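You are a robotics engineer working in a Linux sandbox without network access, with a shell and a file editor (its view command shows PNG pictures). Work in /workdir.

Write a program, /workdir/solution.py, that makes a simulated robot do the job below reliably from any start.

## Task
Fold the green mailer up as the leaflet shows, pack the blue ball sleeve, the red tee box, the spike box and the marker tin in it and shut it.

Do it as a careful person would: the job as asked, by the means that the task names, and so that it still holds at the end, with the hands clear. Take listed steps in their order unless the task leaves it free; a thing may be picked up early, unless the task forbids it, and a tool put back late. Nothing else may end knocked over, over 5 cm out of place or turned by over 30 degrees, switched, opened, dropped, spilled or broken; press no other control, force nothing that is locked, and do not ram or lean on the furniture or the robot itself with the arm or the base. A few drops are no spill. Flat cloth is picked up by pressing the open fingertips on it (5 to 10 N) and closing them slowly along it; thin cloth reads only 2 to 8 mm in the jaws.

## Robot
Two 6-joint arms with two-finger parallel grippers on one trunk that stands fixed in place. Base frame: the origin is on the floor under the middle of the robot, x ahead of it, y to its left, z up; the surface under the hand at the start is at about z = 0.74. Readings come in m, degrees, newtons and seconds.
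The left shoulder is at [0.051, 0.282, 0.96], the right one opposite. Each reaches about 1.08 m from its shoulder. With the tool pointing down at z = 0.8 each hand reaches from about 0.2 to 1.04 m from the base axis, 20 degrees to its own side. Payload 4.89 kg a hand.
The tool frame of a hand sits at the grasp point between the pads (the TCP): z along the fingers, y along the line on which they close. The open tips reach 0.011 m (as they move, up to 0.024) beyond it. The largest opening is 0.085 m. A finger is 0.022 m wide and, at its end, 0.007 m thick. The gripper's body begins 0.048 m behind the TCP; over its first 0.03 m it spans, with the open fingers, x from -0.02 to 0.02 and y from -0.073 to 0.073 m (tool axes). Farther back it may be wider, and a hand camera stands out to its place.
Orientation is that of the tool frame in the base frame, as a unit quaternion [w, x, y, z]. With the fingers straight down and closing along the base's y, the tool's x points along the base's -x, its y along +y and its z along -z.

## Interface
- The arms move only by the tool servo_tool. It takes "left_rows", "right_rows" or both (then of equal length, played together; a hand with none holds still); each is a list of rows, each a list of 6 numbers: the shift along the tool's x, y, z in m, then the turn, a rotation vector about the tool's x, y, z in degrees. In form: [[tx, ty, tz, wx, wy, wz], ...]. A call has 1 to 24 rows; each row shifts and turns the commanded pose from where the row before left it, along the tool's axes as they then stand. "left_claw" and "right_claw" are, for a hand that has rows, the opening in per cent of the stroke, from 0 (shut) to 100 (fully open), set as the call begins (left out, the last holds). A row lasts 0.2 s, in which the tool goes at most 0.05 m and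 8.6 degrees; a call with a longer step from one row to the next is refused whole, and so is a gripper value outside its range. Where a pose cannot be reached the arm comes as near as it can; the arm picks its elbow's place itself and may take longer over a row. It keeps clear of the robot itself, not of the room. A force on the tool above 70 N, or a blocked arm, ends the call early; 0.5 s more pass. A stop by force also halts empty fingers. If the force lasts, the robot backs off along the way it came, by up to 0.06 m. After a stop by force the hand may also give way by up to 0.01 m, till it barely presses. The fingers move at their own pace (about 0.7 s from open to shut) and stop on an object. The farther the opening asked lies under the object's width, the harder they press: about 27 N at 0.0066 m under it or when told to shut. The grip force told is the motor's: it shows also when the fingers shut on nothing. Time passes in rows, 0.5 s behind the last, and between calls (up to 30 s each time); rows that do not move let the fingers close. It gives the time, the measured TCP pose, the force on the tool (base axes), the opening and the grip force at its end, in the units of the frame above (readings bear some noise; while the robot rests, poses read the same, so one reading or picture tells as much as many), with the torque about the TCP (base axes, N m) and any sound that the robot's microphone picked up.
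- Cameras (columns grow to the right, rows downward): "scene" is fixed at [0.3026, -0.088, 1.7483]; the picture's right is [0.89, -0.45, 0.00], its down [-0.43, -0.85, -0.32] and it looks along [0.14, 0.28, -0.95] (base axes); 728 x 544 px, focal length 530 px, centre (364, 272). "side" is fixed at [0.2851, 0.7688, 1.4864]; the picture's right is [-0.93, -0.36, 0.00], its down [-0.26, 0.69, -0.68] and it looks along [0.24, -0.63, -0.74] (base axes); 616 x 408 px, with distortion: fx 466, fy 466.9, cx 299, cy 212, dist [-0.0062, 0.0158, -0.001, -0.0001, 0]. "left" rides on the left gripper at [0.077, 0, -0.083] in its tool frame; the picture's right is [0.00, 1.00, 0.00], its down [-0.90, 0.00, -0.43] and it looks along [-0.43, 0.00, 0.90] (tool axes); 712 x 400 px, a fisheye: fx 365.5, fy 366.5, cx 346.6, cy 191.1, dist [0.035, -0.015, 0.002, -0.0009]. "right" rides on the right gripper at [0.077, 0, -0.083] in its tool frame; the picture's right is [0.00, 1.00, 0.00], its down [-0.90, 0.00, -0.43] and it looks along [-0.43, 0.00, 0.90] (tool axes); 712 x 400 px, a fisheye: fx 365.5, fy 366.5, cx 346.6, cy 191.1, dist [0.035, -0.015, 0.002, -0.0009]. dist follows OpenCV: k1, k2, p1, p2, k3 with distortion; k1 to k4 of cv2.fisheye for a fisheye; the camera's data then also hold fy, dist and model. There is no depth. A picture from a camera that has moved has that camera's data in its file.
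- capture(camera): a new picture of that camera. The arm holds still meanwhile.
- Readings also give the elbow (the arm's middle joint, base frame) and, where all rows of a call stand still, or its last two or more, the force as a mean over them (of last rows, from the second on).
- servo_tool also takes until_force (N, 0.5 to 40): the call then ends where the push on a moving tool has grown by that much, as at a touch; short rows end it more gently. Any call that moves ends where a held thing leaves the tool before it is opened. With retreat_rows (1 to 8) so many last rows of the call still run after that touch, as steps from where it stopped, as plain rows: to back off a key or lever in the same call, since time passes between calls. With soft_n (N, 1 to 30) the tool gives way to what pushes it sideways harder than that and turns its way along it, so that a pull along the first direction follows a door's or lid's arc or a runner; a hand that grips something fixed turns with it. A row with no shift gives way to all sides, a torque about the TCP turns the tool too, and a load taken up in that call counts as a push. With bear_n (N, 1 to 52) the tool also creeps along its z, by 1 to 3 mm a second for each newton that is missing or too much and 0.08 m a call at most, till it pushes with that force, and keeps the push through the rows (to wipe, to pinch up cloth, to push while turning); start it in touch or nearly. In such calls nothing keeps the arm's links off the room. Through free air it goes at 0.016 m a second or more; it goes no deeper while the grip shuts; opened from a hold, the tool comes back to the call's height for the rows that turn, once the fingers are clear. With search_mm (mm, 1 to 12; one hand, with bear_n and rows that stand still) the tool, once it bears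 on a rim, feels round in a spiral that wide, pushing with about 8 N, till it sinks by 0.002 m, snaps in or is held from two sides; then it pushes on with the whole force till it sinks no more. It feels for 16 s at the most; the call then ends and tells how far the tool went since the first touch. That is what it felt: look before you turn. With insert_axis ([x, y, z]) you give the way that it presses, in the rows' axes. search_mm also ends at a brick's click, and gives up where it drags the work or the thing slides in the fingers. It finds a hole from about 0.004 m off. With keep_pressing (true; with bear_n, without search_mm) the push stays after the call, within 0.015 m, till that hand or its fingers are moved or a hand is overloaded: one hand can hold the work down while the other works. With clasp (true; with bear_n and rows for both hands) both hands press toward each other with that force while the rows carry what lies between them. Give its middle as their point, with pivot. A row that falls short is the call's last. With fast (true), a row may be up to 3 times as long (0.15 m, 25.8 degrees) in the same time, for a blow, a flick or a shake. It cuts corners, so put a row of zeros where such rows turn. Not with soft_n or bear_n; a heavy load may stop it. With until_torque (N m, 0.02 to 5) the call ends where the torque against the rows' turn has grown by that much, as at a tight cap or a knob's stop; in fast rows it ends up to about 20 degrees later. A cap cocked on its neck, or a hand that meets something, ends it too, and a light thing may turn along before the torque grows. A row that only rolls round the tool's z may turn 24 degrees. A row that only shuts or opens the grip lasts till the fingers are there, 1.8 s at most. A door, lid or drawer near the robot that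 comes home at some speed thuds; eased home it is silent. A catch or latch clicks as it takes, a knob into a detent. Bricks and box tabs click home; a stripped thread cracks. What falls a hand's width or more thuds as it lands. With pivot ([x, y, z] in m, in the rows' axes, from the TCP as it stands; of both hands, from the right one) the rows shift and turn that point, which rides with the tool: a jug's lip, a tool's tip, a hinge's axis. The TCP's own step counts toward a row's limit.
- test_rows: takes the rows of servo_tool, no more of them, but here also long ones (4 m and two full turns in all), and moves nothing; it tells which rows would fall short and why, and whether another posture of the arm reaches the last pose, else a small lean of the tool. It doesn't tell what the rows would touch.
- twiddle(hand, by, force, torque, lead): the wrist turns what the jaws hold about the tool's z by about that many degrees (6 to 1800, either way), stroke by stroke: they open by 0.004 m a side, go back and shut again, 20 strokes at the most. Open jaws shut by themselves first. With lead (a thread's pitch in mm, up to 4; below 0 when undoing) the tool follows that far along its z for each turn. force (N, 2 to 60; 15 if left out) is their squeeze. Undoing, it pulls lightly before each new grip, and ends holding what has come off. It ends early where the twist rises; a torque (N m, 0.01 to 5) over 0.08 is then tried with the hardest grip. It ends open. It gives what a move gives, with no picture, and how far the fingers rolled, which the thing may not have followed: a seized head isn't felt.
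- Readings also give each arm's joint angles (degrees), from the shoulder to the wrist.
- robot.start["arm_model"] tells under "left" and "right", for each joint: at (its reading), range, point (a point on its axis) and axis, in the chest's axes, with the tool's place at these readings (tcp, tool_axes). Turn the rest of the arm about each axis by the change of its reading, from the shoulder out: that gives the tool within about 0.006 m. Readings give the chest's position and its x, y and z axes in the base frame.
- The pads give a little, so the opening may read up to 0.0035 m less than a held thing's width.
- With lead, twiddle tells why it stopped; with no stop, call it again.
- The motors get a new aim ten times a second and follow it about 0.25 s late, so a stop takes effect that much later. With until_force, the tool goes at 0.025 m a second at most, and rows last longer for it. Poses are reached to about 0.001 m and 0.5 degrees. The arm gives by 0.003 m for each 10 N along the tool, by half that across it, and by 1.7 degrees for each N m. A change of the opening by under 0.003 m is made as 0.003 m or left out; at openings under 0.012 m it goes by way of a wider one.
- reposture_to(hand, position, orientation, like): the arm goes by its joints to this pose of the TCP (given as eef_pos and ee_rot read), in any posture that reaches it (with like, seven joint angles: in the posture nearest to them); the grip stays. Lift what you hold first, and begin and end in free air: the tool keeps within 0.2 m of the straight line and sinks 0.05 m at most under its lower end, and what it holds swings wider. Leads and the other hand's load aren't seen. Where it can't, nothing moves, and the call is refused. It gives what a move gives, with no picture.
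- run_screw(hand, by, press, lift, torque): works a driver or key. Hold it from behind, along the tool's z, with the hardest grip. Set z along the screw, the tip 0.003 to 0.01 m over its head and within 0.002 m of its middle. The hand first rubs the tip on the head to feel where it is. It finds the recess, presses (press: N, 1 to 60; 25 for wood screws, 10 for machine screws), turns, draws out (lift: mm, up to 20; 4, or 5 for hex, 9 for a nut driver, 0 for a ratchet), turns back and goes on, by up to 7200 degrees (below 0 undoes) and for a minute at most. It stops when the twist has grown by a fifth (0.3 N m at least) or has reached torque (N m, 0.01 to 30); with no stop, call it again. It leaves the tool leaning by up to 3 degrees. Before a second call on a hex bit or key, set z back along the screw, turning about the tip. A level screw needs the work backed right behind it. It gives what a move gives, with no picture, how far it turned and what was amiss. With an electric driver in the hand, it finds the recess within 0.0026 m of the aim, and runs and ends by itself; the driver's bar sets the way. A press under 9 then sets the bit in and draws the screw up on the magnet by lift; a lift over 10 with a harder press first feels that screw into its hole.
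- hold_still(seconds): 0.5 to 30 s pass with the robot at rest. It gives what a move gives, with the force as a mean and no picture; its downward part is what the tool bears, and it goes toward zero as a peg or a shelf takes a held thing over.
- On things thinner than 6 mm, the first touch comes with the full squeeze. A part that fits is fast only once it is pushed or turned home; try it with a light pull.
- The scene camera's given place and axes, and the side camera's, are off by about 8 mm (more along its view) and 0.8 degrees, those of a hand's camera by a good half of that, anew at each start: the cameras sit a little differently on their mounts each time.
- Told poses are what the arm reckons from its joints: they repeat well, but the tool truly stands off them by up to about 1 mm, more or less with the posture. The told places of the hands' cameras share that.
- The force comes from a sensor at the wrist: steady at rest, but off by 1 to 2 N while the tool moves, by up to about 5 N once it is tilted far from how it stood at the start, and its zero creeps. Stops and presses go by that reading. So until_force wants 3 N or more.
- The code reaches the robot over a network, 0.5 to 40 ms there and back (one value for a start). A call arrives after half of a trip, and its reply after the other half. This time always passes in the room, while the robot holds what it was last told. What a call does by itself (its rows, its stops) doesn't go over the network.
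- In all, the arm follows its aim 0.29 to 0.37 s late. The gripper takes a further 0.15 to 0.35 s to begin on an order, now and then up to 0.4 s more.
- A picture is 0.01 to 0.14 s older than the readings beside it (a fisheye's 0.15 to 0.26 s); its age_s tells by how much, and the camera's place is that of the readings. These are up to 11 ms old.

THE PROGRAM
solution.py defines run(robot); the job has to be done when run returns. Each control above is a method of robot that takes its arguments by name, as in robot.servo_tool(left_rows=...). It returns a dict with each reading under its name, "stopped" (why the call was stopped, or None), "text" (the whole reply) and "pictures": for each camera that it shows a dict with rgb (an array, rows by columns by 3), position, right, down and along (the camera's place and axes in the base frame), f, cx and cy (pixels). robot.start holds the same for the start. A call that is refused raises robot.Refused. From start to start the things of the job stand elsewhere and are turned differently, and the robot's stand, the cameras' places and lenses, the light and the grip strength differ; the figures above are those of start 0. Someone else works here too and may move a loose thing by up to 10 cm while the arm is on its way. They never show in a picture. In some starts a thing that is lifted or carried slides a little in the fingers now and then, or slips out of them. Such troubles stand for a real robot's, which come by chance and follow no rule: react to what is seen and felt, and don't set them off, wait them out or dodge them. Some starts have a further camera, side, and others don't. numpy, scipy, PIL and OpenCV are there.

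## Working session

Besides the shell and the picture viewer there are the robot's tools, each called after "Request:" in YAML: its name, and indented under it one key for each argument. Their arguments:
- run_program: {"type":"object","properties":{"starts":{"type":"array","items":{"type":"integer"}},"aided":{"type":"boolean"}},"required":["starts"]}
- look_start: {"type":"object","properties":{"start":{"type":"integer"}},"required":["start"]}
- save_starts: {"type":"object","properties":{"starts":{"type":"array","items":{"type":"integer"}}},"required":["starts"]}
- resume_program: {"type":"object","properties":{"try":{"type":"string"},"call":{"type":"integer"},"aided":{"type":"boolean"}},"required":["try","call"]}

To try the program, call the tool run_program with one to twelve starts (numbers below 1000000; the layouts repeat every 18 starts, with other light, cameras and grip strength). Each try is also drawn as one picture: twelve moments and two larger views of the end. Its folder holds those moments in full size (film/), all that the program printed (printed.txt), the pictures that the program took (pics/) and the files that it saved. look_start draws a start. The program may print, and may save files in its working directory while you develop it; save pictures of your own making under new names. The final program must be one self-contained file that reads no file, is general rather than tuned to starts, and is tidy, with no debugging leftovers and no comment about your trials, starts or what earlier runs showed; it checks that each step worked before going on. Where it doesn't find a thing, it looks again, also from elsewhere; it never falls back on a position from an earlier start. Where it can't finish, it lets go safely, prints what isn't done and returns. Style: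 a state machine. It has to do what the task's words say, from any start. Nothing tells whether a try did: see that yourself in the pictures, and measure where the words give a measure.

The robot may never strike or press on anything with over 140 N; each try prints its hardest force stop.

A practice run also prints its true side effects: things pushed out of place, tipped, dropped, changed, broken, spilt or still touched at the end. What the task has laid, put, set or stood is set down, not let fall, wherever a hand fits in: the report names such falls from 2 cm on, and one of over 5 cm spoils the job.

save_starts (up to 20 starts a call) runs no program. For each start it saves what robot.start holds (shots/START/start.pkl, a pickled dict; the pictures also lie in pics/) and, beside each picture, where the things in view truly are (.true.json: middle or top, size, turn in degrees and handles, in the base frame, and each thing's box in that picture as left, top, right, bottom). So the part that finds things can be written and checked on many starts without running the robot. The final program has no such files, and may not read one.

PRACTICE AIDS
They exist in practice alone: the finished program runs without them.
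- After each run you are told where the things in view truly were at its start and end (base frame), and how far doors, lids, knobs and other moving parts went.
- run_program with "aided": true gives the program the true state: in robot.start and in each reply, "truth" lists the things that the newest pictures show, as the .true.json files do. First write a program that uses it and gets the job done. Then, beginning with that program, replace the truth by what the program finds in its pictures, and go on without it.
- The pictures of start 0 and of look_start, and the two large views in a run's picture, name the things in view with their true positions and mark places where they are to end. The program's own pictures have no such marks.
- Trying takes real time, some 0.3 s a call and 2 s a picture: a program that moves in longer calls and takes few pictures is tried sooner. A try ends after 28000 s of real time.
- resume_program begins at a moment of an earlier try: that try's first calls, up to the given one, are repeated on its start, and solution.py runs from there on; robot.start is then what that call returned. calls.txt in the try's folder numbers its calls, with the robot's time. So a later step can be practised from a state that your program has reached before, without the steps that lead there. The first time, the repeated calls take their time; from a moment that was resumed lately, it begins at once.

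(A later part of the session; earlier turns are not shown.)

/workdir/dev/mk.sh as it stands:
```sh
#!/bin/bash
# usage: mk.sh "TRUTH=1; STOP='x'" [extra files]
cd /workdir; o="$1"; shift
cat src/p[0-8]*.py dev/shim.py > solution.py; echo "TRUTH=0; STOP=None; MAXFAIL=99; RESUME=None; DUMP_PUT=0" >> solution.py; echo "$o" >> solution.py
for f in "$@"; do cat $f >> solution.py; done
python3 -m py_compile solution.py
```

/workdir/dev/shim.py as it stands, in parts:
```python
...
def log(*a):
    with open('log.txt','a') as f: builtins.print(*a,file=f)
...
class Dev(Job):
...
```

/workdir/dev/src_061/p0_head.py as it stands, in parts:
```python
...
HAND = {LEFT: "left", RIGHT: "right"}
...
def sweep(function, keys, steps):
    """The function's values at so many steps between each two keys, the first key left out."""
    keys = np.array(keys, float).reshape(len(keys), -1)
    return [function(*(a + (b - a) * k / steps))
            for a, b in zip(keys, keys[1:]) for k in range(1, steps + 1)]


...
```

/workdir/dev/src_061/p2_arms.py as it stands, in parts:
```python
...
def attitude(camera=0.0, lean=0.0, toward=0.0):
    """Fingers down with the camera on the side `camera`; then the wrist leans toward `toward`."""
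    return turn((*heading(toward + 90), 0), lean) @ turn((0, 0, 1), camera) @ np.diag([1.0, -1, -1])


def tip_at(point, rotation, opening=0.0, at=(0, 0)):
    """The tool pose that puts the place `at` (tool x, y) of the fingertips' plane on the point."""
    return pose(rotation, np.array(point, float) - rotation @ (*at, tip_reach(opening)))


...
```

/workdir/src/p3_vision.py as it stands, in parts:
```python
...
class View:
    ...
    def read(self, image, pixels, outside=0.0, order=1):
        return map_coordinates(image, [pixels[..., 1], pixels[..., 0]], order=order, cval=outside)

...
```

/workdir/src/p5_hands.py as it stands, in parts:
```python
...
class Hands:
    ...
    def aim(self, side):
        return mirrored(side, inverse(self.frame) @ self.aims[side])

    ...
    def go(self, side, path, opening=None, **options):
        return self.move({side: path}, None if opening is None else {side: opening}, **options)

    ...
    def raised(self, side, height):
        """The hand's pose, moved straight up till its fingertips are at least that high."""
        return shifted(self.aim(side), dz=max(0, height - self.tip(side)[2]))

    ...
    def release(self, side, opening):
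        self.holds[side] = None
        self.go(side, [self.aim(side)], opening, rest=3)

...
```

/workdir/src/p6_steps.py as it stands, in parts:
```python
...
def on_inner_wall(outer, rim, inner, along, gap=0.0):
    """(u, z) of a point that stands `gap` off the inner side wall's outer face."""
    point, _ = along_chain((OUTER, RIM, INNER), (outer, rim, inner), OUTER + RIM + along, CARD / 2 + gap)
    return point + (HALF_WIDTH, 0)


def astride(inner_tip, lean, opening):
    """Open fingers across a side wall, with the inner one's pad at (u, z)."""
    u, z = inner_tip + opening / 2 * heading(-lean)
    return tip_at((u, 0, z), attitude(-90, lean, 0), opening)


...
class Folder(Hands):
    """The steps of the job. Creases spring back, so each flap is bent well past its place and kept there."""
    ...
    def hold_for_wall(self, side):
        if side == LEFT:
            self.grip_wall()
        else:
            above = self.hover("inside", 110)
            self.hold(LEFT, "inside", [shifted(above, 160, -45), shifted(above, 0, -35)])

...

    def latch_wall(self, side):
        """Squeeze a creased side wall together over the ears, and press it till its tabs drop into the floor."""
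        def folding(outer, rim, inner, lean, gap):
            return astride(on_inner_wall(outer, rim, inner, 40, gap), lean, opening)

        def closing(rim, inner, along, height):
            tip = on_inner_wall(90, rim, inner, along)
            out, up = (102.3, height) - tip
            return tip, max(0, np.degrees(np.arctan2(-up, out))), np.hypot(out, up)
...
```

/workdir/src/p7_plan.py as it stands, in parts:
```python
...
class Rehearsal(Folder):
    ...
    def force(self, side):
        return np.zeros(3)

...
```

```bash
cd /workdir; grep "^#299 " runs/065_start127/log.txt; show(){ awk "/===== latch the $2 wall/{p++} /=====/{if(p==$3&&q++)exit} p==$3" runs/065_start$1/log.txt | grep -vE "as_far|leave|hold|grip" | sed -E 's/ \| [-0-9 ]* y[-0-9]* t[0-9]*//; s/stopped in row ([0-9]).*one/STOP\1/; s/latch_wall //; s/ t[0-9]+ / /' | cut -c1-110; }; echo; show 127 right 1; show 118 left 1; show 130 right 1; show 135 right 1; show 116 right 1
```

```text
#299 t462 latch_wall L(95.8 -0.0 19.7) F(0.2 -0.1 -0.2) w16.8 Lou=90 Lri=69 Lin=110 | 1 1 2 y0 t0 stopped in row 2 (left hand): the held thing left the tool; the commanded pose is now the measured one

===== latch the right wall #226 t354
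#227 R(147.5 0.7 73.6) F(0.0 0.4 -0.5) w64.0 (l17)
#228 R(79.9 0.1 49.9) F(1.7 0.4 0.7) w64.4 Rou=82 Rri=60 Rin=40 (l18)
#229 R(80.6 0.6 41.6) F(0.4 0.8 0.4) w52.1 Rri=72 Rin=46 (l17)
#230 R(81.8 0.2 36.4) F(-0.8 0.6 1.0) w45.2 Rbaea=89 Rou=86 Rri=79 Rin=50 (l18)
#231 R(83.9 0.9 28.9) F(-1.0 1.5 0.2) w38.3 Rri=84 Rin=60 (l18)
#232 R(86.6 0.1 22.7) F(-1.4 0.9 0.1) w31.7 Rou=89 Rri=92 Rin=63 (l17)
#233 R(89.5 0.5 20.3) F(-2.9 0.9 1.2) w25.1 Rri=95 Rin=68 (l18)
#234 R(92.4 0.3 20.7) F(-4.4 0.2 4.1) w19.5 Rri=82 Rin=87 (l17)
#235 R(95.9 0.8 17.9) F(0.7 0.6 0.1) w11.6 Rri=70 Rin=108 STOP2
#236 L(39.3 -1.7 4.6) F(0.5 -5.3 20.2) w0.0
#237 R(96.0 -0.1 19.3) F(0.8 0.6 -0.1) w11.6 (l21)
#238 R(96.6 0.2 18.9) F(-2.2 1.4 -0.3) w10.9 (l20)
#239 R(97.5 0.0 19.2) F(-0.3 0.1 0.8) w9.6 STOP1
#240 L(39.1 -1.5 4.6) F(-0.6 -0.8 18.2) w0.0
#241 R(97.5 -0.1 19.2) F(-0.7 0.6 0.6) w9.2 (l18)
#242 R(97.5 0.0 19.1) F(4.8 -0.5 18.9) w9.2 (l18)
#243 release R(97.1 -0.1 19.3) F(0.3 -0.2 0.7) w16.5 Rri=74 Rin=106 (l18)
#244 R(97.6 -0.6 81.9) F(-0.1 0.6 -0.1) w16.5 (l18)
#245 press R(97.2 -0.5 74.3) F(-0.4 0.3 0.4) w0.0 (l18)
#246 press R(95.5 -0.4 70.2) F(0.4 -1.7 12.1) w0.0 Rri=81 Rin=98 (l18) heard: click, click
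#247 press R(95.4 -0.4 69.9) F(0.7 -1.7 15.8) w0.0 Rri=84 (l18)
   LOOK v20 err (-0.2 -0.5 -0.0) seen 0.94 Lbaea=99/90
===== latch the left wall #278 t421
#279 L(147.6 -0.1 73.3) F(1.2 2.2 1.0) w64.0
#280 L(79.7 0.4 49.9) F(3.2 2.3 2.8) w64.4 Lou=86 Lri=57 Lin=39
#281 L(81.0 0.5 41.4) F(2.0 0.8 0.9) w51.7 Lri=70 Lin=47
#282 L(82.2 0.4 35.8) F(1.6 1.3 1.6) w44.0 Lou=90 Lri=78 Lin=51
#283 L(85.0 0.1 29.0) F(0.7 0.6 2.2) w37.7 Lfrea=92 Lri=87 Lin=56
#284 L(87.5 0.3 23.0) F(1.9 0.9 3.2) w30.4 Lfrea=90 Lri=93 Lin=61
#285 L(91.1 0.4 20.6) F(-0.1 0.7 4.2) w24.8 Lri=98 Lin=63
#286 L(92.8 0.6 20.8) F(-1.6 0.3 9.3) w22.8 Lri=91 Lin=73 (r4)
#287 L(93.7 0.7 21.0) F(-4.8 -0.6 9.4) w21.1 Lri=86 Lin=80 (r4)
#288 L(95.3 0.7 21.2) F(-4.2 -1.1 9.4) w18.8 Lri=80 Lin=89 (r5)
#289 L(95.4 0.7 21.2) F(-3.9 -1.1 9.1) w18.3 (r5)
#290 L(95.7 0.8 20.9) F(-4.8 -3.5 26.5) w18.1 Lin=92 (r6)
#291 release L(95.4 0.8 21.8) F(-0.3 0.8 0.5) w25.2 Lri=70 Lin=109
#292 L(97.9 0.1 79.0) F(0.2 0.4 0.6) w25.2
!! latch the left wall: the left wall does not close
===== latch the right wall #288 t425
#289 R(148.2 0.6 74.6) F(0.1 -0.2 -0.1) w64.4 (l18)
#290 R(80.1 0.2 51.0) F(2.6 0.3 1.7) w64.8 Rou=86 Rri=58 Rin=36 (l18)
#291 R(80.2 0.8 42.3) F(2.0 0.2 1.0) w51.1 Rou=90 Rri=72 Rin=42 (l18)
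#292 R(82.5 0.6 36.5) F(2.7 0.5 -0.5) w42.9 Rri=82 Rin=48 (l19)
#293 R(84.8 0.4 31.5) F(2.0 0.3 2.9) w36.3 Rri=89 Rin=52 (l18)
#294 R(87.4 0.5 25.7) F(4.1 0.6 4.1) w30.0 Rri=97 Rin=56 (l18)
#295 R(90.4 0.5 20.8) F(-0.3 0.0 0.0) w25.5 Rbaea=89 Rfrea=89 Rin=62 (l3) STOP1
#296 L(40.1 -1.7 4.3) F(6.8 1.6 19.7) w0.0 Rri=92
#297 R(90.8 0.4 20.9) F(2.6 0.7 1.8) w25.5 Rri=95 Rin=66 (l21)
#298 R(92.7 0.2 20.6) F(0.0 0.6 2.8) w22.9 Rri=91 Rin=73 (l21)
#299 R(93.2 0.2 20.6) F(-3.7 0.5 3.1) w21.8 Rri=88 Rin=77 (l21)
#300 R(94.2 0.0 21.0) F(-4.8 0.3 3.0) w20.7 Rri=85 Rin=82 (l21)
#301 R(94.9 0.0 21.0) F(-5.5 0.1 2.8) w19.6 Rri=82 Rin=86 (l21)
#302 R(95.0 -0.0 20.9) F(1.4 0.7 22.4) w19.6 (l21)
#303 release R(94.2 -0.2 21.6) F(-1.4 0.1 -0.8) w27.4 Rri=78 (l21)
#304 R(98.0 -0.1 79.8) F(0.3 -0.0 -0.1) w26.6 Rou=59 Rri=57 Rin=50 (l21)
!! latch the right wall: the right wall does not close
===== latch the right wall #276 t442
#277 R(148.1 -0.6 74.5) F(-0.1 0.4 -0.6) w64.0 (l20)
#278 R(79.7 -0.5 51.9) F(3.1 1.2 1.8) w64.5 Rou=88 Rri=54 Rin=37 (l19)
#279 R(80.5 -0.9 43.7) F(-0.2 1.1 1.4) w53.2 Rri=67 Rin=43 (l19)
#280 R(81.7 -0.4 37.4) F(0.9 0.0 0.7) w45.6 Rri=76 Rin=49 (l19)
#281 R(85.1 -0.4 30.6) F(2.9 1.1 3.4) w36.7 Rri=84 Rin=57 (l19)
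#282 R(87.4 -0.9 24.3) F(0.7 1.2 2.3) w32.1 Rfrea=93 Rri=94 (l3) STOP1
#283 L(38.6 -0.9 4.2) F(0.9 -2.5 24.7) w0.0 (r3)
#284 R(87.4 -0.7 24.4) F(1.7 -0.8 2.9) w32.1 (l24)
#285 R(90.6 -0.2 22.8) F(3.2 -2.4 5.1) w25.1 Rri=99 Rin=61 (l24)
#286 R(92.6 0.0 23.4) F(-1.2 -1.4 6.3) w22.4 Rbaea=89 Rfrea=89 Rri=93 Rin=70 (l24)
#287 R(93.9 -0.0 23.7) F(-0.7 -2.0 8.1) w20.0 Rri=86 Rin=81 (l24)
#288 R(94.6 -0.1 23.8) F(-1.5 -2.1 7.6) w18.4 Rri=81 Rin=88 (l24)
#289 R(95.2 -0.0 23.8) F(-2.6 -1.8 7.4) w17.3 Rri=78 Rin=92 (l24)
#290 R(95.6 -0.0 23.8) F(0.6 -5.4 24.2) w16.7 Rin=94 (l23)
#291 release R(95.9 0.4 23.9) F(0.3 0.5 0.4) w24.3 Rri=69 Rin=110 (l24)
#292 R(97.5 -0.1 78.0) F(0.4 0.4 0.0) w24.8 (l23)
!! latch the right wall: the right wall does not close
===== latch the right wall #214 t343
#215 R(148.1 0.3 73.5) F(-1.1 -1.3 1.4) w64.0 (l18)
#216 R(80.2 -0.1 50.3) F(1.1 -1.0 2.3) w64.8 Rou=83 Rri=58 Rin=40 (l18)
#217 R(80.1 -0.2 40.8) F(1.6 -0.9 0.6) w52.8 Rou=86 Rri=70 Rin=48 (l18)
#218 R(81.9 0.2 36.0) F(0.4 -0.0 2.3) w43.0 Rou=88 Rri=79 Rin=51 (l17)
#219 R(84.3 0.3 28.9) F(0.1 -1.6 1.2) w36.4 Rfrea=90 Rri=84 Rin=60 (l17)
#220 R(86.9 0.2 22.7) F(-0.8 -0.3 1.4) w31.5 Rri=94 (l18)
#221 R(89.6 0.2 20.1) F(-3.8 0.6 -0.3) w24.8 Rri=98 Rin=64 (l18)
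#222 R(92.5 0.3 20.3) F(-2.9 -0.8 3.9) w21.7 Rri=86 Rin=80 (l18)
#223 R(94.9 0.4 20.8) F(-1.1 1.3 6.4) w16.4 Rri=75 Rin=96 (l18)
#224 R(98.4 0.2 19.5) F(1.8 -0.9 4.0) w9.5 Rri=80 Rin=100 (l18) heard: click, click
#225 R(98.2 0.1 19.5) F(2.1 -0.7 5.2) w9.1 (l18)
#226 R(98.2 0.3 17.4) F(3.7 0.2 16.1) w9.1 (l17)
#227 release R(97.5 0.6 17.7) F(-0.0 -0.1 0.5) w15.7 (l18)
#228 R(98.3 0.3 82.8) F(0.1 -0.1 -0.3) w15.7 (l18)
#229 press R(97.4 -0.1 73.3) F(0.0 -0.4 0.6) w0.0 (l18)
#230 press R(96.2 -0.3 69.9) F(1.6 -1.8 13.5) w0.0 Rri=83 Rin=96 (l17)
#231 press R(96.1 -0.3 69.6) F(2.7 -2.1 16.1) w0.0 Rri=86 Rin=93 (l17)
   LOOK v19 err (-2.0 -0.8 -0.1) seen 0.95 Lbaea=96/88
```

```bash
cd /workdir; cat > dev/x_latch.py <<'E'
def latch_wall(self, side):
        def folding(outer, rim, inner, lean, gap):
            return astride(on_inner_wall(outer, rim, inner, 40, gap), lean, opening)

        def closing(rim, inner, along, height):
            tip = on_inner_wall(90, rim, inner, along)
            out, up = (102.3, height) - tip
            return tip, max(0, np.degrees(np.arctan2(-up, out))), np.hypot(out, up)

        def slanted(v, z, lean):
            return tip_at((97.3, v, z), attitude(-90, lean, -90), 10)

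        hand, self.clicks = HAND[side], 0
        self.hold_for_wall(side)
        _, lean, opening = closing(53, 41, 40, 29)
        self.go(side, [self.raised(side, 130), folding(50, 48, 33, 50, 50), folding(50, 48, 33, 50, 12)], opening)
        self.go(side, sweep(folding, [(50, 48, 33, 50, 12), (50, 48, 33, 50, 0), (70, 50, 35, 46, 0),
                                      (90, 53, 41, lean, 0)], 3))
        for key in ((68, 47, 40, 29), (75, 55, 44, 26), (80, 64, 50, 21), (82, 73, 56, 16), (82, 82, 61, 11)):
            tip, lean, opening = closing(*key)
            self.go(side, [astride(tip, lean, opening)], opening)
        for inner, height, opening in ((84.2, 10, 18), (88.2, 11, 14), (92.2, 13, 10), (94, 15, 7)):
            self.go(side, [astride((inner, height), 0, opening)], opening, rest=1)
        self.release(side, 13)
        self.go(side, [slanted(25, 28, 28)], step=8)
        for z in (24,21,18,15,12,9):
            self.go(side, [slanted(25, z, 28)], rest=1)
            if self.force(side)[2]>20: break
        self.go(side, [self.aim(side)], 7, rest=3)
        self.release(side, 16)
        self.go(side, [slanted(25, 30, 28), slanted(0,30,0), slanted(0,90,0)])
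        raise Quit
Folder.latch_wall=latch_wall
E
dev/mk.sh "RESUME=('065_start127',291)" dev/x_latch.py
cat > dev/show.sh <<'E'
#!/bin/bash
# show the newest run's log compactly
d=$(ls -dt /workdir/runs/*_start* | head -1); echo $d; grep -vE "as_far|LOOK" $d/log.txt | sed -E 's/ \| [-0-9 ]* y[-0-9]* t[0-9]*//; s/stopped in row ([0-9]).*one/STOP\1/; s/latch_wall //; s/ t[0-9]+ / /' | cut -c1-${1:-130}
E
chmod +x dev/show.sh
```

```text
(no output)
```

Request:
resume_program:
  try: "065_start127"
  call: 291
  aided: true

```text
start 127: the program ran to its end; ended at 489 s after 26 calls; force stops 0; side effects: prize box right side is still touched; prize box right inner is still touched; picture: runs/067_start127/film.png
truly, at the start (base frame, m): green mailer middle [0.414, 0.267, 0.741], turned -76.0 degrees; blue ball sleeve middle [0.357, -0.177, 0.772], turned 96.0 degrees; green mailer inside top [0.418, 0.268, 0.743], turned -76.0 degrees; red tee box middle [0.434, -0.168, 0.76], turned 96.0 degrees; spike box middle [0.516, -0.205, 0.762], turned 96.0 degrees; marker tin middle [0.506, -0.114, 0.759], turned 96.0 degrees; mailer leaflet middle [0.864, 0.252, 0.873], turned -87.0 degrees; green mailer tuck flap middle [0.669, 0.331, 0.741], turned to -0.0 degrees (shut 90.0, open 0.0); green mailer right lid wing middle [0.615, 0.199, 0.741], turned to 0.0 degrees (shut 90.0, open 0.0); green mailer lid middle [0.587, 0.31, 0.741], turned to -0.0 degrees (shut 90.0, open 0.0); green mailer back wall middle [0.501, 0.289, 0.741], turned to -0.0 degrees (shut 90.0, open 0.0); green mailer right back ear middle [0.53, 0.17, 0.741], turned to 0.0 degrees (shut 90.0, open 0.0); green mailer left lid wing middle [0.559, 0.421, 0.741], turned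 to 0.0 degrees (shut 90.0, open 0.0); green mailer left back ear middle [0.47, 0.407, 0.741], turned to 0.0 degrees (shut 90.0, open 0.0); green mailer right outer wall middle [0.447, 0.136, 0.741], turned to -0.0 degrees (shut 90.0, open 0.0); green mailer right wall top middle [0.456, 0.101, 0.741], turned to 0.0 degrees (shut 90.0, open 0.0)
truly, at the end (base frame, m): green mailer middle [0.459, 0.215, 0.742], turned -120.0 degrees; blue ball sleeve middle [0.357, -0.177, 0.772], turned 96.0 degrees; green mailer inside top [0.462, 0.213, 0.743], turned -120.0 degrees; red tee box middle [0.434, -0.168, 0.76], turned 96.0 degrees; spike box middle [0.516, -0.205, 0.762], turned 96.0 degrees; marker tin middle [0.506, -0.114, 0.759], turned 96.0 degrees; green mailer right wall top middle [0.409, 0.131, 0.809], turned to 83.0 degrees (shut 90.0, open 0.0); green mailer right inner wall middle [0.411, 0.134, 0.777], turned to 97.4 degrees (shut 90.0, open 0.0); green mailer right outer wall middle [0.408, 0.128, 0.776], turned to 89.7 degrees (shut 90.0, open 0.0); green mailer right front ear middle [0.382, 0.147, 0.774], turned to 89.5 degrees (shut 90.0, open 0.0); green mailer right back ear middle [0.437, 0.115, 0.775], turned to 89.5 degrees (shut 90.0, open 0.0); green mailer left wall top middle [0.508, 0.3, 0.81], turned to 71.7 degrees (shut 90.0, open 0.0); green mailer left lid wing middle [0.566, 0.285, 0.863], turned to 0.0 degrees (shut 90.0, open 0.0); green mailer left inner wall middle [0.506, 0.297, 0.778], turned to 107.4 degrees (shut 90.0, open 0.0); green mailer left outer wall middle [0.509, 0.303, 0.775], turned to 89.8 degrees (shut 90.0, open 0.0); green mailer left front ear middle [0.48, 0.316, 0.774], turned to 89.5 degrees (shut 90.0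, open 0.0)
truly, parts that move: green mailer tuck flap turns from 90 (shut) to 0 (open) degrees: -0 at the start, -38.5 to 3 on the way, 2.5 at the end; green mailer right lid wing turns from 90 (shut) to 0 (open) degrees: 0 at the start, 0 to 0.3 on the way, 0.2 at the end; green mailer lid turns from 90 (shut) to 0 (open) degrees: -0 at the start, -25.7 to 10.8 on the way, 1.4 at the end; green mailer back wall turns from 90 (shut) to 0 (open) degrees: -0 at the start, -0 to 149.2 on the way, 88.5 at the end; green mailer right back ear turns from 90 (shut) to 0 (open) degrees: 0 at the start, -31.8 to 153.6 on the way, 89.5 at the end; green mailer left lid wing turns from 90 (shut) to 0 (open) degrees: 0 at the start, 0 to 0.1 on the way, 0 at the end; green mailer left back ear turns from 90 (shut) to 0 (open) degrees: 0 at the start, -14.5 to 153.2 on the way, 89.5 at the end; green mailer right outer wall turns from 90 (shut) to 0 (open) degrees: -0 at the start, -0.1 to 90.4 on the way, 89.7 at the end
```

```bash
cd /workdir; dev/show.sh
```

```text
/workdir/runs/067_start127
===== latch the left wall #291 t445
#292 L(148.1 -0.5 74.4) F(-0.7 2.5 1.6) w63.7 Lfrea=91 Lou=49 Lri=43 Lin=47 Rbaea=90 Rfrea=90 Rou=90 Rri=83 Rin=97
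#293 L(79.6 -0.6 50.6) F(1.6 2.0 2.5) w64.0 Lbaea=90 Lou=86 Lri=46 Lin=51
#294 L(80.6 -0.1 42.3) F(0.4 1.5 1.1) w51.5 Lou=88 Lri=56 Lin=60
#295 L(81.7 -0.5 35.2) F(0.4 1.5 1.2) w47.2 Lri=63 Lin=67
#296 L(83.6 -0.3 25.4) F(0.4 0.7 0.9) w40.9 Lri=69 Lin=74
#297 L(86.5 -0.5 17.9) F(2.3 0.5 2.4) w31.7 Lri=74 Lin=83 (r3)
#298 L(89.9 0.3 11.0) F(0.1 0.0 1.5) w25.7 Lri=77 Lin=87
#299 L(94.4 0.5 9.4) F(-1.3 0.2 0.4) w18.5 Lri=74 Lin=98 STOP2
#300 R(96.9 -0.0 34.3) F(-1.2 -0.1 0.2) w9.6
#301 L(92.5 -0.5 10.2) F(2.7 1.2 -0.1) w18.8
#302 L(93.6 -0.5 10.9) F(-1.5 0.3 -0.2) w21.5 Lri=68 Lin=102 STOP2
#303 R(98.2 -0.1 34.7) F(2.9 -0.2 0.2) w9.6 Lin=106 (l3)
#304 L(95.7 -0.5 10.8) F(1.0 0.6 0.5) w13.2
#305 L(97.5 0.0 12.4) F(0.0 0.2 -1.1) w9.2 Lou=90 Lin=110
#306 L(97.7 -0.5 14.7) F(0.1 0.8 -1.3) w9.2
#307 release L(97.3 -0.5 14.7) F(-0.8 0.5 -1.2) w12.9
#308 L(97.4 24.8 28.2) F(-1.7 -0.4 -2.1) w12.9 Lin=108
#309 L(97.2 24.9 24.5) F(-1.8 0.0 -0.5) w12.9
#310 L(96.7 24.9 21.5) F(-1.2 0.3 -0.4) w12.9
#311 L(96.9 24.8 18.0) F(-1.3 0.5 -0.6) w12.9
#312 L(97.3 24.9 15.5) F(-2.4 0.8 0.3) w13.2 (r3)
#313 L(97.2 25.1 13.5) F(-2.1 0.2 1.9) w13.2 (r3)
#314 L(97.3 24.7 12.8) F(-2.4 0.2 8.7) w13.2 (r3)
#315 L(98.2 24.7 12.7) F(-2.2 2.6 10.2) w9.2 Lin=110 (r3)
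#316 release L(98.1 24.5 13.2) F(-0.7 1.1 -0.6) w15.5 Lri=72 Lin=107
#317 L(97.3 -0.2 90.0) F(0.1 0.3 -0.5) w15.5
END t489
```

```bash
cd /workdir; python3 - <<'E'
s=open('dev/x_latch.py').read()
a=s.index("        self.release(side, 13)"); b=s.index("        raise Quit")
s=s[:a]+'''        self.release(side, 13)
        self.go(side, [slanted(25, 28, 28)], step=8)
        for z in (15,12,9,7,5,3):
            self.go(side, [slanted(25, z, 28)], rest=1)
            if self.force(side)[2]>20: break
        self.go(side, [self.aim(side)], 7, rest=3)
        self.release(side, 16)
        self.go(side, [slanted(25, 30, 28), slanted(0,30,0), slanted(0,90,0)])
'''+s[b:]+'''
_line=Dev.line
def line(s,tag,sides):
    t=s.robot.now; h='left' if 'left' in s.state else 'right'
    _line(s,tag+' ['+' '.join('%.1f'%t['green mailer %s %s'%(h,k)]['now'] if 'green mailer %s %s'%(h,k) in t else '-' for k in ('outer wall','wall top','inner wall'))+']',sides)
Dev.line=line
'''
open('dev/x_latch.py','w').write(s)
E
dev/mk.sh "RESUME=('065_start127',291)" dev/x_latch.py
```

```text
(no output)
```

Request:
resume_program:
  try: "065_start127"
  call: 291
  aided: true

```text
start 127: the program ran to its end; ended at 482 s after 21 calls; force stops 0; side effects: prize box right side is still touched; prize box right inner is still touched; picture: runs/068_start127/film.png
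truly, at the start (base frame, m): green mailer middle [0.414, 0.267, 0.741], turned -76.0 degrees; blue ball sleeve middle [0.357, -0.177, 0.772], turned 96.0 degrees; green mailer inside top [0.418, 0.268, 0.743], turned -76.0 degrees; red tee box middle [0.434, -0.168, 0.76], turned 96.0 degrees; spike box middle [0.516, -0.205, 0.762], turned 96.0 degrees; marker tin middle [0.506, -0.114, 0.759], turned 96.0 degrees; mailer leaflet middle [0.864, 0.252, 0.873], turned -87.0 degrees; green mailer tuck flap middle [0.669, 0.331, 0.741], turned to -0.0 degrees (shut 90.0, open 0.0); green mailer right lid wing middle [0.615, 0.199, 0.741], turned to 0.0 degrees (shut 90.0, open 0.0); green mailer lid middle [0.587, 0.31, 0.741], turned to -0.0 degrees (shut 90.0, open 0.0); green mailer back wall middle [0.501, 0.289, 0.741], turned to -0.0 degrees (shut 90.0, open 0.0); green mailer right back ear middle [0.53, 0.17, 0.741], turned to 0.0 degrees (shut 90.0, open 0.0); green mailer left lid wing middle [0.559, 0.421, 0.741], turned to 0.0 degrees (shut 90.0, open 0.0); green mailer left back ear middle [0.47, 0.407, 0.741], turned to 0.0 degrees (shut 90.0, open 0.0); green mailer right outer wall middle [0.447, 0.136, 0.741], turned to -0.0 degrees (shut 90.0, open 0.0); green mailer right wall top middle [0.456, 0.101, 0.741], turned to 0.0 degrees (shut 90.0, open 0.0)
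truly, at the end (base frame, m): green mailer middle [0.459, 0.216, 0.742], turned -120.0 degrees; blue ball sleeve middle [0.357, -0.177, 0.772], turned 96.0 degrees; green mailer inside top [0.462, 0.214, 0.743], turned -120.0 degrees; red tee box middle [0.434, -0.168, 0.76], turned 96.0 degrees; spike box middle [0.516, -0.205, 0.762], turned 96.0 degrees; marker tin middle [0.506, -0.114, 0.759], turned 96.0 degrees; green mailer right wall top middle [0.41, 0.131, 0.809], turned to 83.0 degrees (shut 90.0, open 0.0); green mailer right inner wall middle [0.411, 0.134, 0.776], turned to 97.3 degrees (shut 90.0, open 0.0); green mailer right outer wall middle [0.408, 0.128, 0.775], turned to 89.7 degrees (shut 90.0, open 0.0); green mailer right front ear middle [0.382, 0.147, 0.774], turned to 89.5 degrees (shut 90.0, open 0.0); green mailer left wall top middle [0.508, 0.3, 0.809], turned to 75.1 degrees (shut 90.0, open 0.0); green mailer left lid wing middle [0.566, 0.285, 0.863], turned to 0.0 degrees (shut 90.0, open 0.0); green mailer left inner wall middle [0.506, 0.297, 0.777], turned to 104.1 degrees (shut 90.0, open 0.0); green mailer left outer wall middle [0.51, 0.303, 0.775], turned to 89.8 degrees (shut 90.0, open 0.0); green mailer left back ear middle [0.536, 0.284, 0.774], turned to 89.5 degrees (shut 90.0, open 0.0); green mailer right lid wing middle [0.451, 0.088, 0.864], turned to 0.2 degrees (shut 90.0, open 0.0)
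truly, parts that move: green mailer tuck flap turns from 90 (shut) to 0 (open) degrees: -0 at the start, -0 to -0 on the way, -0 at the end; green mailer right lid wing turns from 90 (shut) to 0 (open) degrees: 0 at the start, 0 to 0.2 on the way, 0.2 at the end; green mailer lid turns from 90 (shut) to 0 (open) degrees: -0 at the start, -0 to -0 on the way, -0 at the end; green mailer back wall turns from 90 (shut) to 0 (open) degrees: -0 at the start, -0 to 88.6 on the way, 88.6 at the end; green mailer right back ear turns from 90 (shut) to 0 (open) degrees: 0 at the start, 0 to 0 on the way, 0 at the end; green mailer left lid wing turns from 90 (shut) to 0 (open) degrees: 0 at the start, 0 to 0 on the way, 0 at the end; green mailer left back ear turns from 90 (shut) to 0 (open) degrees: 0 at the start, 0 to 90.5 on the way, 89.5 at the end; green mailer right outer wall turns from 90 (shut) to 0 (open) degrees: -0 at the start, -0 to 90.3 on the way, 89.7 at the end
```

```bash
cd /workdir; dev/show.sh | tail -22
```

```text
#292 [49.1 42.9 46.6] L(148.3 -0.3 73.8) F(-0.3 1.7 1.7) w63.7 Lbaea=90 Lfrea=91 Lou=49 Lri=43 Lin=47 Rfrea=90 Rou=90 Rri=83 Rin=9
#293 [84.6 46.7 51.2] L(80.2 -0.2 50.5) F(1.6 2.4 2.1) w64.0 Lou=85 Lri=47 Lin=51
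#294 [88.1 56.2 60.2] L(80.3 -0.1 42.2) F(0.5 1.4 0.2) w51.5 Lou=88 Lri=56 Lin=60
#295 [87.0 63.1 66.6] L(81.5 -0.1 34.7) F(-0.4 0.8 1.3) w47.2 Lri=63 Lin=67
#296 [90.1 69.7 75.5] L(83.3 0.0 25.9) F(1.6 1.0 2.3) w37.6 Lou=90 Lri=70 Lin=76 (r3)
#297 [88.1 73.4 80.0] L(86.3 -0.1 17.5) F(-0.9 0.8 0.4) w35.3 Lou=88 Lri=73 Lin=80
#298 [88.7 76.1 86.4] L(88.9 -0.2 11.3) F(-0.6 0.6 0.9) w27.7 Lri=76 Lin=86
#299 [89.2 76.0 94.9] L(93.5 -0.0 9.5) F(-0.8 0.7 -0.6) w18.8 Lin=95
#300 [89.8 69.5 107.9] L(96.2 -0.2 10.4) F(1.7 0.7 -0.1) w11.9 Lri=70 Lin=108
#301 [90.0 69.8 110.3] L(97.9 0.1 11.7) F(-0.2 0.3 -1.4) w9.2 Lin=110
#302 [90.0 69.7 110.4] L(98.5 -0.0 13.6) F(-0.8 0.8 -2.3) w9.2
#303 release [89.9 68.8 109.1] L(98.2 0.1 14.4) F(-1.3 0.9 -1.1) w12.9
#304 [89.8 68.0 108.6] L(97.6 24.5 27.3) F(-0.9 -0.5 -1.4) w12.9
#305 [89.8 69.4 108.3] L(97.7 24.7 15.1) F(-1.4 0.5 -0.5) w12.9 Lin=108
#306 [89.8 69.5 108.2] L(97.7 24.9 13.4) F(-1.8 0.9 3.5) w12.9
#307 [89.8 69.6 108.1] L(97.6 24.5 12.9) F(-2.3 0.5 12.2) w12.9
#308 [89.8 69.6 108.1] L(97.8 24.5 12.8) F(-4.7 -0.1 15.9) w13.2 (r3)
#309 [89.8 69.7 108.0] L(97.7 24.1 12.3) F(-2.3 -1.6 21.9) w13.2 (r3)
#310 [89.9 73.2 106.9] L(98.6 24.0 11.9) F(-4.6 -1.7 20.6) w9.2 Lri=73 (r3)
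#311 release [89.8 75.1 104.1] L(98.2 23.5 12.4) F(-0.8 0.2 -0.2) w15.5 Lin=104
#312 [89.8 75.1 104.1] L(98.2 -0.6 89.6) F(0.4 0.5 -0.2) w15.5
END t482
```

```bash
cd /workdir; f(){ sed -E 's/stopped in row ([0-9]+)(.{60}).*/STOP\1\2/; s/ t[0-9]+ / /' | cut -c1-210; }; awk '/===== latch the right wall/{p++} p==1' runs/065_start128/log.txt | head -20 | f; echo; awk '/===== place the blank/{p++} p==1' runs/065_start130/log.txt | head -10 | f;  awk '/===== place the blank/{p++} p==2' runs/065_start130/log.txt | head -20 | f
```

```text
===== latch the right wall #229 t355
#230 latch_wall R(147.6 -0.2 73.9) F(0.0 -0.1 -0.8) w64.0 Rbaea=90 | -2 -1 1 y0 t0 (l17)
#231 latch_wall R(79.7 0.4 50.3) F(2.0 0.4 0.5) w64.0 Rou=81 Rri=61 Rin=38 | -2 -1 1 y0 t0 (l17)
#232 latch_wall R(80.4 0.3 42.6) F(0.4 -0.1 -0.2) w54.3 Rri=74 Rin=43 | -2 -1 1 y0 t0 (l17)
#233 latch_wall R(82.8 -0.2 35.6) F(-1.0 -0.4 0.2) w45.2 Rou=87 Rri=81 Rin=50 | -2 -1 1 y0 t0 (l17)
#234 latch_wall R(84.5 0.4 29.2) F(-0.8 0.5 0.4) w38.4 Rri=84 Rin=61 | -2 -1 1 y0 t0 (l17)
#235 latch_wall R(87.4 0.2 22.7) F(-0.5 -0.3 1.6) w31.6 Rou=89 Rri=92 Rin=63 | -2 -1 1 y0 t0 (l17)
#236 latch_wall R(89.4 0.0 21.1) F(-2.7 1.7 2.6) w25.2 Rri=97 | -1 -1 1 y0 t0 (l17)
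#237 latch_wall R(93.0 -0.1 21.8) F(0.3 -1.7 8.1) w19.6 Rri=82 Rin=86 | 1 -0 1 y0 t0 (l17)
#238 latch_wall R(95.7 0.3 21.1) F(1.6 1.1 0.1) w9.6 Rri=76 Rin=104 | -3 -0 1 y0 t0 (l4) STOP2 (left hand): the force on the tool passed its limit at 70 N
!! latch the right wall: STOP2 (left hand): the force on the tool passed its limit at 70 N
===== RECOVER latch the right wall
#239 as_far_as_possible R(95.2 -1.1 59.6) F(-9.6 0.5 -15.5) w16.4 Lou=11 Rri=71 Rin=108 | 6 -0 21 y-1 t11 (l30)
#240 as_far_as_possible R(94.4 -1.0 169.9) F(0.6 0.0 -0.4) w13.7 fr=86 Lbaea=68 Lfrea=83 | 51 -1 1 y1 t0 STOP5 (left hand): the force on the tool passed its limit at 70 N
!! while recovering: STOP5 (left hand): the force on the tool passed its limit at 70 N
#241 as_far_as_possible R(92.4 -2.1 214.2) F(0.5 -0.4 0.0) w13.7 Lbaea=70 | 51 -1 1 y1 t0
#242 as_far_as_possible R(93.4 -1.7 280.3) F(0.7 -0.3 0.2) w13.7 | 51 -1 1 y1 t0
#243 as_far_as_possible R(204.7 -2.0 279.8) F(0.4 0.5 0.6) w13.7 Rbaea=88 | 51 -1 1 y1 t0
#244 as_far_as_possible R(204.6 -15.5 179.1) F(0.3 -0.0 -0.4) w85.2 ba=87 Rin=62 | 50 -1 1 y1 t0
#245 as_far_as_possible L(43.2 -4.6 58.8) F(-0.6 0.3 -0.1) w0.0 Lbaea=72 | 50 -1 1 y1 t0

===== place the blank #15 t13
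#16 cage L(167.2 -72.0 80.1) F(0.3 0.5 0.4) w0.0 R(166.8 71.3 80.2) F(-0.2 -0.3 0.4) w0.0 | 1 1 1 y-0 t0
   LOOK v4 err (-0.7 -1.1 -0.0) seen 0.95
#21 cage L(166.9 -72.1 7.6) F(0.2 0.1 0.4) w0.0 R(166.4 71.2 7.7) F(0.7 -0.1 0.2) w0.0 | 1 1 1 y-0 t0
#22 settle L(167.3 -72.0 3.6) F(0.1 -0.3 0.3) w0.0 | 1 1 1 y-0 t0
#23 settle L(166.6 -71.1 2.5) F(0.1 -0.2 0.4) w0.0 | 1 1 1 y-0 t0
#24 settle L(167.3 -71.5 1.8) F(-0.2 -0.1 0.2) w0.0 | 1 1 1 y-0 t0
#25 settle R(167.4 71.6 4.5) F(-0.2 -0.2 0.5) w0.0 | 1 1 1 y-0 t0
#26 settle R(167.2 71.6 2.5) F(-0.4 -0.4 0.0) w0.0 | 1 1 1 y-0 t0
#27 settle R(167.4 71.4 1.3) F(-0.2 -0.2 0.1) w0.0 | 1 1 1 y-0 t0
===== place the blank #43 t45
#44 cage L(167.2 -71.8 79.8) F(0.2 -0.2 0.1) w0.0 R(166.5 72.0 79.5) F(0.1 0.3 0.6) w0.0 | 2 1 2 y0 t0
   LOOK v6 err (-0.8 -1.1 0.0) seen 0.95
#49 cage L(166.5 -71.3 6.8) F(-0.0 0.0 0.6) w0.0 R(166.5 72.2 7.4) F(0.2 0.4 0.4) w0.0 | 1 1 2 y0 t0
#50 settle L(167.8 -71.5 3.7) F(0.5 -0.2 0.4) w0.0 | 1 1 2 y0 t0
#51 settle L(167.2 -70.9 2.6) F(0.3 -0.5 0.4) w0.0 | 1 1 2 y0 t0
#52 settle L(166.8 -71.9 0.9) F(0.3 -0.3 0.8) w0.0 | 1 1 2 y0 t0
#53 settle R(166.5 71.8 4.0) F(0.7 0.1 0.8) w0.0 | 1 1 2 y0 t0
#54 settle R(166.7 71.9 2.0) F(0.0 -0.2 0.8) w0.0 | 1 1 2 y0 t0
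#55 settle R(167.2 71.2 2.0) F(-0.3 0.2 0.6) w0.0 | 1 1 2 y0 t0
#56 cage L(161.1 -65.9 0.9) F(0.5 -0.4 0.3) w0.0 R(161.6 66.1 1.1) F(0.2 0.1 0.2) w0.0 | 1 1 2 y0 t0
   CARRY to 458 227 -109 far -1
#57 carry L(159.0 -78.6 2.9) F(0.3 0.1 0.5) w0.0 R(156.3 68.6 2.8) F(0.3 0.1 0.2) w0.0 | -0 -20 2 y10 t0 STOP8 (left hand): the force on the tool passed its limit at 70 N
!! place the blank: STOP8 (left hand): the force on the tool passed its limit at 70 N
===== RECOVER place the blank
#58 as_far_as_possible L(159.3 -78.3 47.2) F(0.4 -0.0 -0.1) w0.0 | -0 -20 2 y10 t0
#59 as_far_as_possible L(159.1 -79.0 281.1) F(-0.1 -0.6 0.1) w0.0 | -0 -20 2 y10 t0
#60 as_far_as_possible L(205.4 -79.4 280.4) F(-0.4 -0.5 0.4) w0.0 | -0 -20 2 y10 t0
#61 as_far_as_possible L(204.4 -15.6 180.0) F(0.4 -0.0 -0.2) w85.1 | -0 -20 2 y10 t0
#62 as_far_as_possible R(156.0 68.6 47.9) F(-0.3 0.2 -0.1) w0.0 | -0 -20 2 y10 t0
```

```bash
cd /workdir; f(){ sed -E 's/stopped in row ([0-9]+)(.{50}).*/STOP\1\2/; s/ t[0-9]+ / /; s/ \| [-0-9 ]* y[-0-9]* t[0-9]*//' | cut -c1-170; }; awk '/===== ball sleeve/{p=1} p' runs/065_start126/log.txt | grep -vE "as_far|LOOK" | f | head -70
```

```text
===== ball sleeve #344 t526
#345 pick R(241.1 220.4 122.2) F(1.5 0.6 -0.4) w64.0 (l3)
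#346 pick R(208.3 220.2 122.0) F(1.4 0.3 -0.5) w64.0 (l3)
#350 pick R(209.5 221.0 84.1) F(1.9 0.4 0.4) w64.0 (l3)
#351 pick R(209.5 220.7 41.7) F(1.2 0.5 0.1) w64.0 (l3)
#352 grip R(209.4 220.8 37.9) F(1.7 0.9 0.0) w45.2 (l3)
#353 pick R(209.9 220.7 118.7) F(1.5 -0.1 -1.8) w45.2 (l3)
   PICKED ball sleeve (208.0 220.9 0.0) -63 9
   TRUE ball sleeve (209.2 222.8 113.0) yaw -63 tilt 0
#354 put R(240.8 18.0 117.5) F(1.3 0.1 -0.2) w37.2 (l3) STOP7 (right hand): the held thing left the tool; the c
!! ball sleeve: the grip slipped
===== RECOVER ball sleeve
===== place the tray #365 t549
===== ball sleeve #365 t549
#366 pick R(239.8 221.0 121.7) F(1.3 0.5 0.3) w64.0 (l3)
#367 pick R(208.9 220.5 121.7) F(1.3 0.2 -0.2) w64.0 (l3)
#371 pick R(222.5 79.7 121.7) F(1.1 0.1 -0.4) w64.0 (l3)
#375 pick R(232.9 73.9 121.8) F(1.4 0.4 -0.7) w64.0 (l3)
#379 pick R(234.9 72.7 74.8) F(1.2 0.1 -0.6) w64.0 (l3)
#380 pick R(234.0 73.1 32.3) F(1.3 0.4 0.1) w64.0 (l3)
#381 grip R(233.9 73.1 28.6) F(1.2 0.8 0.1) w45.2 (l3)
#382 pick R(234.3 72.9 117.8) F(1.4 -0.1 -1.8) w45.2 (l3)
   PICKED ball sleeve (234.1 73.5 0.0) -33 0.0
   TRUE ball sleeve (232.8 73.8 112.0) yaw -33 tilt 0
#383 put R(-0.8 -4.1 105.9) F(1.9 0.0 -1.4) w45.2 (l3)
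#384 put R(-0.4 -2.9 34.8) F(1.6 -0.3 1.1) w45.2 (l3) STOP9 (right hand): the force on the tool changed by as
#385 release R(-0.4 -2.9 36.1) F(1.8 0.1 0.4) w52.0 (l3)
#386 put R(0.1 -22.9 119.0) F(1.5 0.3 -0.3) w52.0 (l3)
#391 shows R(-0.1 -22.3 119.0) F(1.4 0.2 -0.2) w52.0 (l3)
   PUT ball sleeve (-1.6 -2.5 26.0) yaw 0 tilt 0
===== push the sleeve back #393 t582
#394 come_down R(-0.0 -41.4 71.0) F(0.8 -0.2 -0.1) w0.0 (l3)
#395 come_down R(0.7 -41.9 33.4) F(1.3 0.2 -0.2) w0.0 (l3)
#396 push_sleeve R(0.4 -33.9 33.4) F(1.0 0.7 0.1) w15.6 (l3)
#397 push_sleeve R(0.4 -28.6 34.1) F(1.0 -1.3 0.0) w26.8 (l3)
#398 push_sleeve R(-0.0 -23.7 33.9) F(1.4 -0.7 0.3) w37.2 (l3)
#399 push_sleeve R(0.2 -22.4 34.0) F(1.9 -0.5 1.1) w46.0 fr=87 (l3)
#400 release R(0.2 -22.4 32.7) F(1.3 -0.2 -0.3) w36.4 fr=89 (l3)
#401 push_sleeve R(0.0 -22.3 116.0) F(1.7 0.0 -0.2) w36.0 (l3)
   NUDGED ball sleeve (-0.9 33.0 26.0) yaw 0 tilt 0
===== spike box #405 t594
#406 pick R(364.4 250.3 124.8) F(1.4 -0.7 0.3) w74.4 (l3)
#407 pick R(363.9 250.3 124.8) F(1.0 -0.1 -0.2) w74.4 (l3)
#411 pick R(365.1 250.8 66.9) F(1.4 -0.4 -0.4) w74.0 (l3)
#412 pick R(365.2 251.0 23.2) F(1.0 0.1 -0.8) w74.0 (l3)
#413 grip R(365.1 251.1 18.5) F(1.1 0.3 0.1) w56.0 (l3)
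#414 pick R(365.2 250.9 119.8) F(1.1 0.2 -1.1) w56.0 (l3)
   PICKED spike box (365.3 251.3 0.0) -63 9
   TRUE spike box (367.5 251.5 123.0) yaw -63 tilt 0
#415 put R(-14.3 -19.5 85.1) F(1.4 -0.0 -1.3) w56.0 (l3)
#416 put R(-14.5 -19.2 12.8) F(0.9 0.1 0.3) w56.0 (l3) STOP9 (right hand): the force on the tool changed by as
#417 release R(-14.4 -19.3 14.2) F(1.2 -0.0 -0.3) w62.0 (l3)
#418 put R(-13.0 -22.0 119.0) F(1.9 -0.2 -0.9) w62.0 (l3)
#423 shows R(-13.4 -22.4 119.0) F(1.7 -0.2 -1.1) w62.0 (l3)
   PUT spike box (-14.0 -20.9 16.0) yaw 0 tilt 0
===== push the spike box aside #425 t622
#426 come_down R(28.7 -18.6 71.0) F(1.9 0.0 -0.4) w0.0 (l3)
#427 come_down R(28.3 -18.8 13.8) F(1.2 0.2 -0.2) w0.0 (l3)
#428 push_spikes R(-3.1 -18.6 13.9) F(1.9 -0.4 -0.6) w0.0 (l3)
#429 push_spikes R(12.9 -19.1 117.7) F(1.4 -0.1 -0.8) w0.0 (l3)
   NUDGED ball sleeve (-1.2 32.5 26.0) yaw 0 tilt 0
   NUDGED spike box (-43.3 -22.1 16.0) yaw 1 tilt 0
===== marker tin #433 t631
#434 pick R(323.6 328.1 123.8) F(1.2 -0.3 -0.3) w66.4 (l3)
#435 pick R(323.7 328.1 123.8) F(1.3 0.2 -0.4) w66.4 (l3)
#439 pick R(325.9 331.8 60.1) F(1.8 0.2 0.0) w66.4
#440 pick R(325.9 331.6 19.4) F(1.7 -0.1 -0.4) w66.4 (l3)
#441 grip R(325.9 331.7 15.3) F(1.7 0.4 -0.6) w47.2 (l3)
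#442 pick R(325.7 331.9 117.9) F(0.7 0.7 -0.2) w37.6 (l3) STOP3 (right hand): the held thing left the tool; the c
!! marker tin: the grip slipped
```

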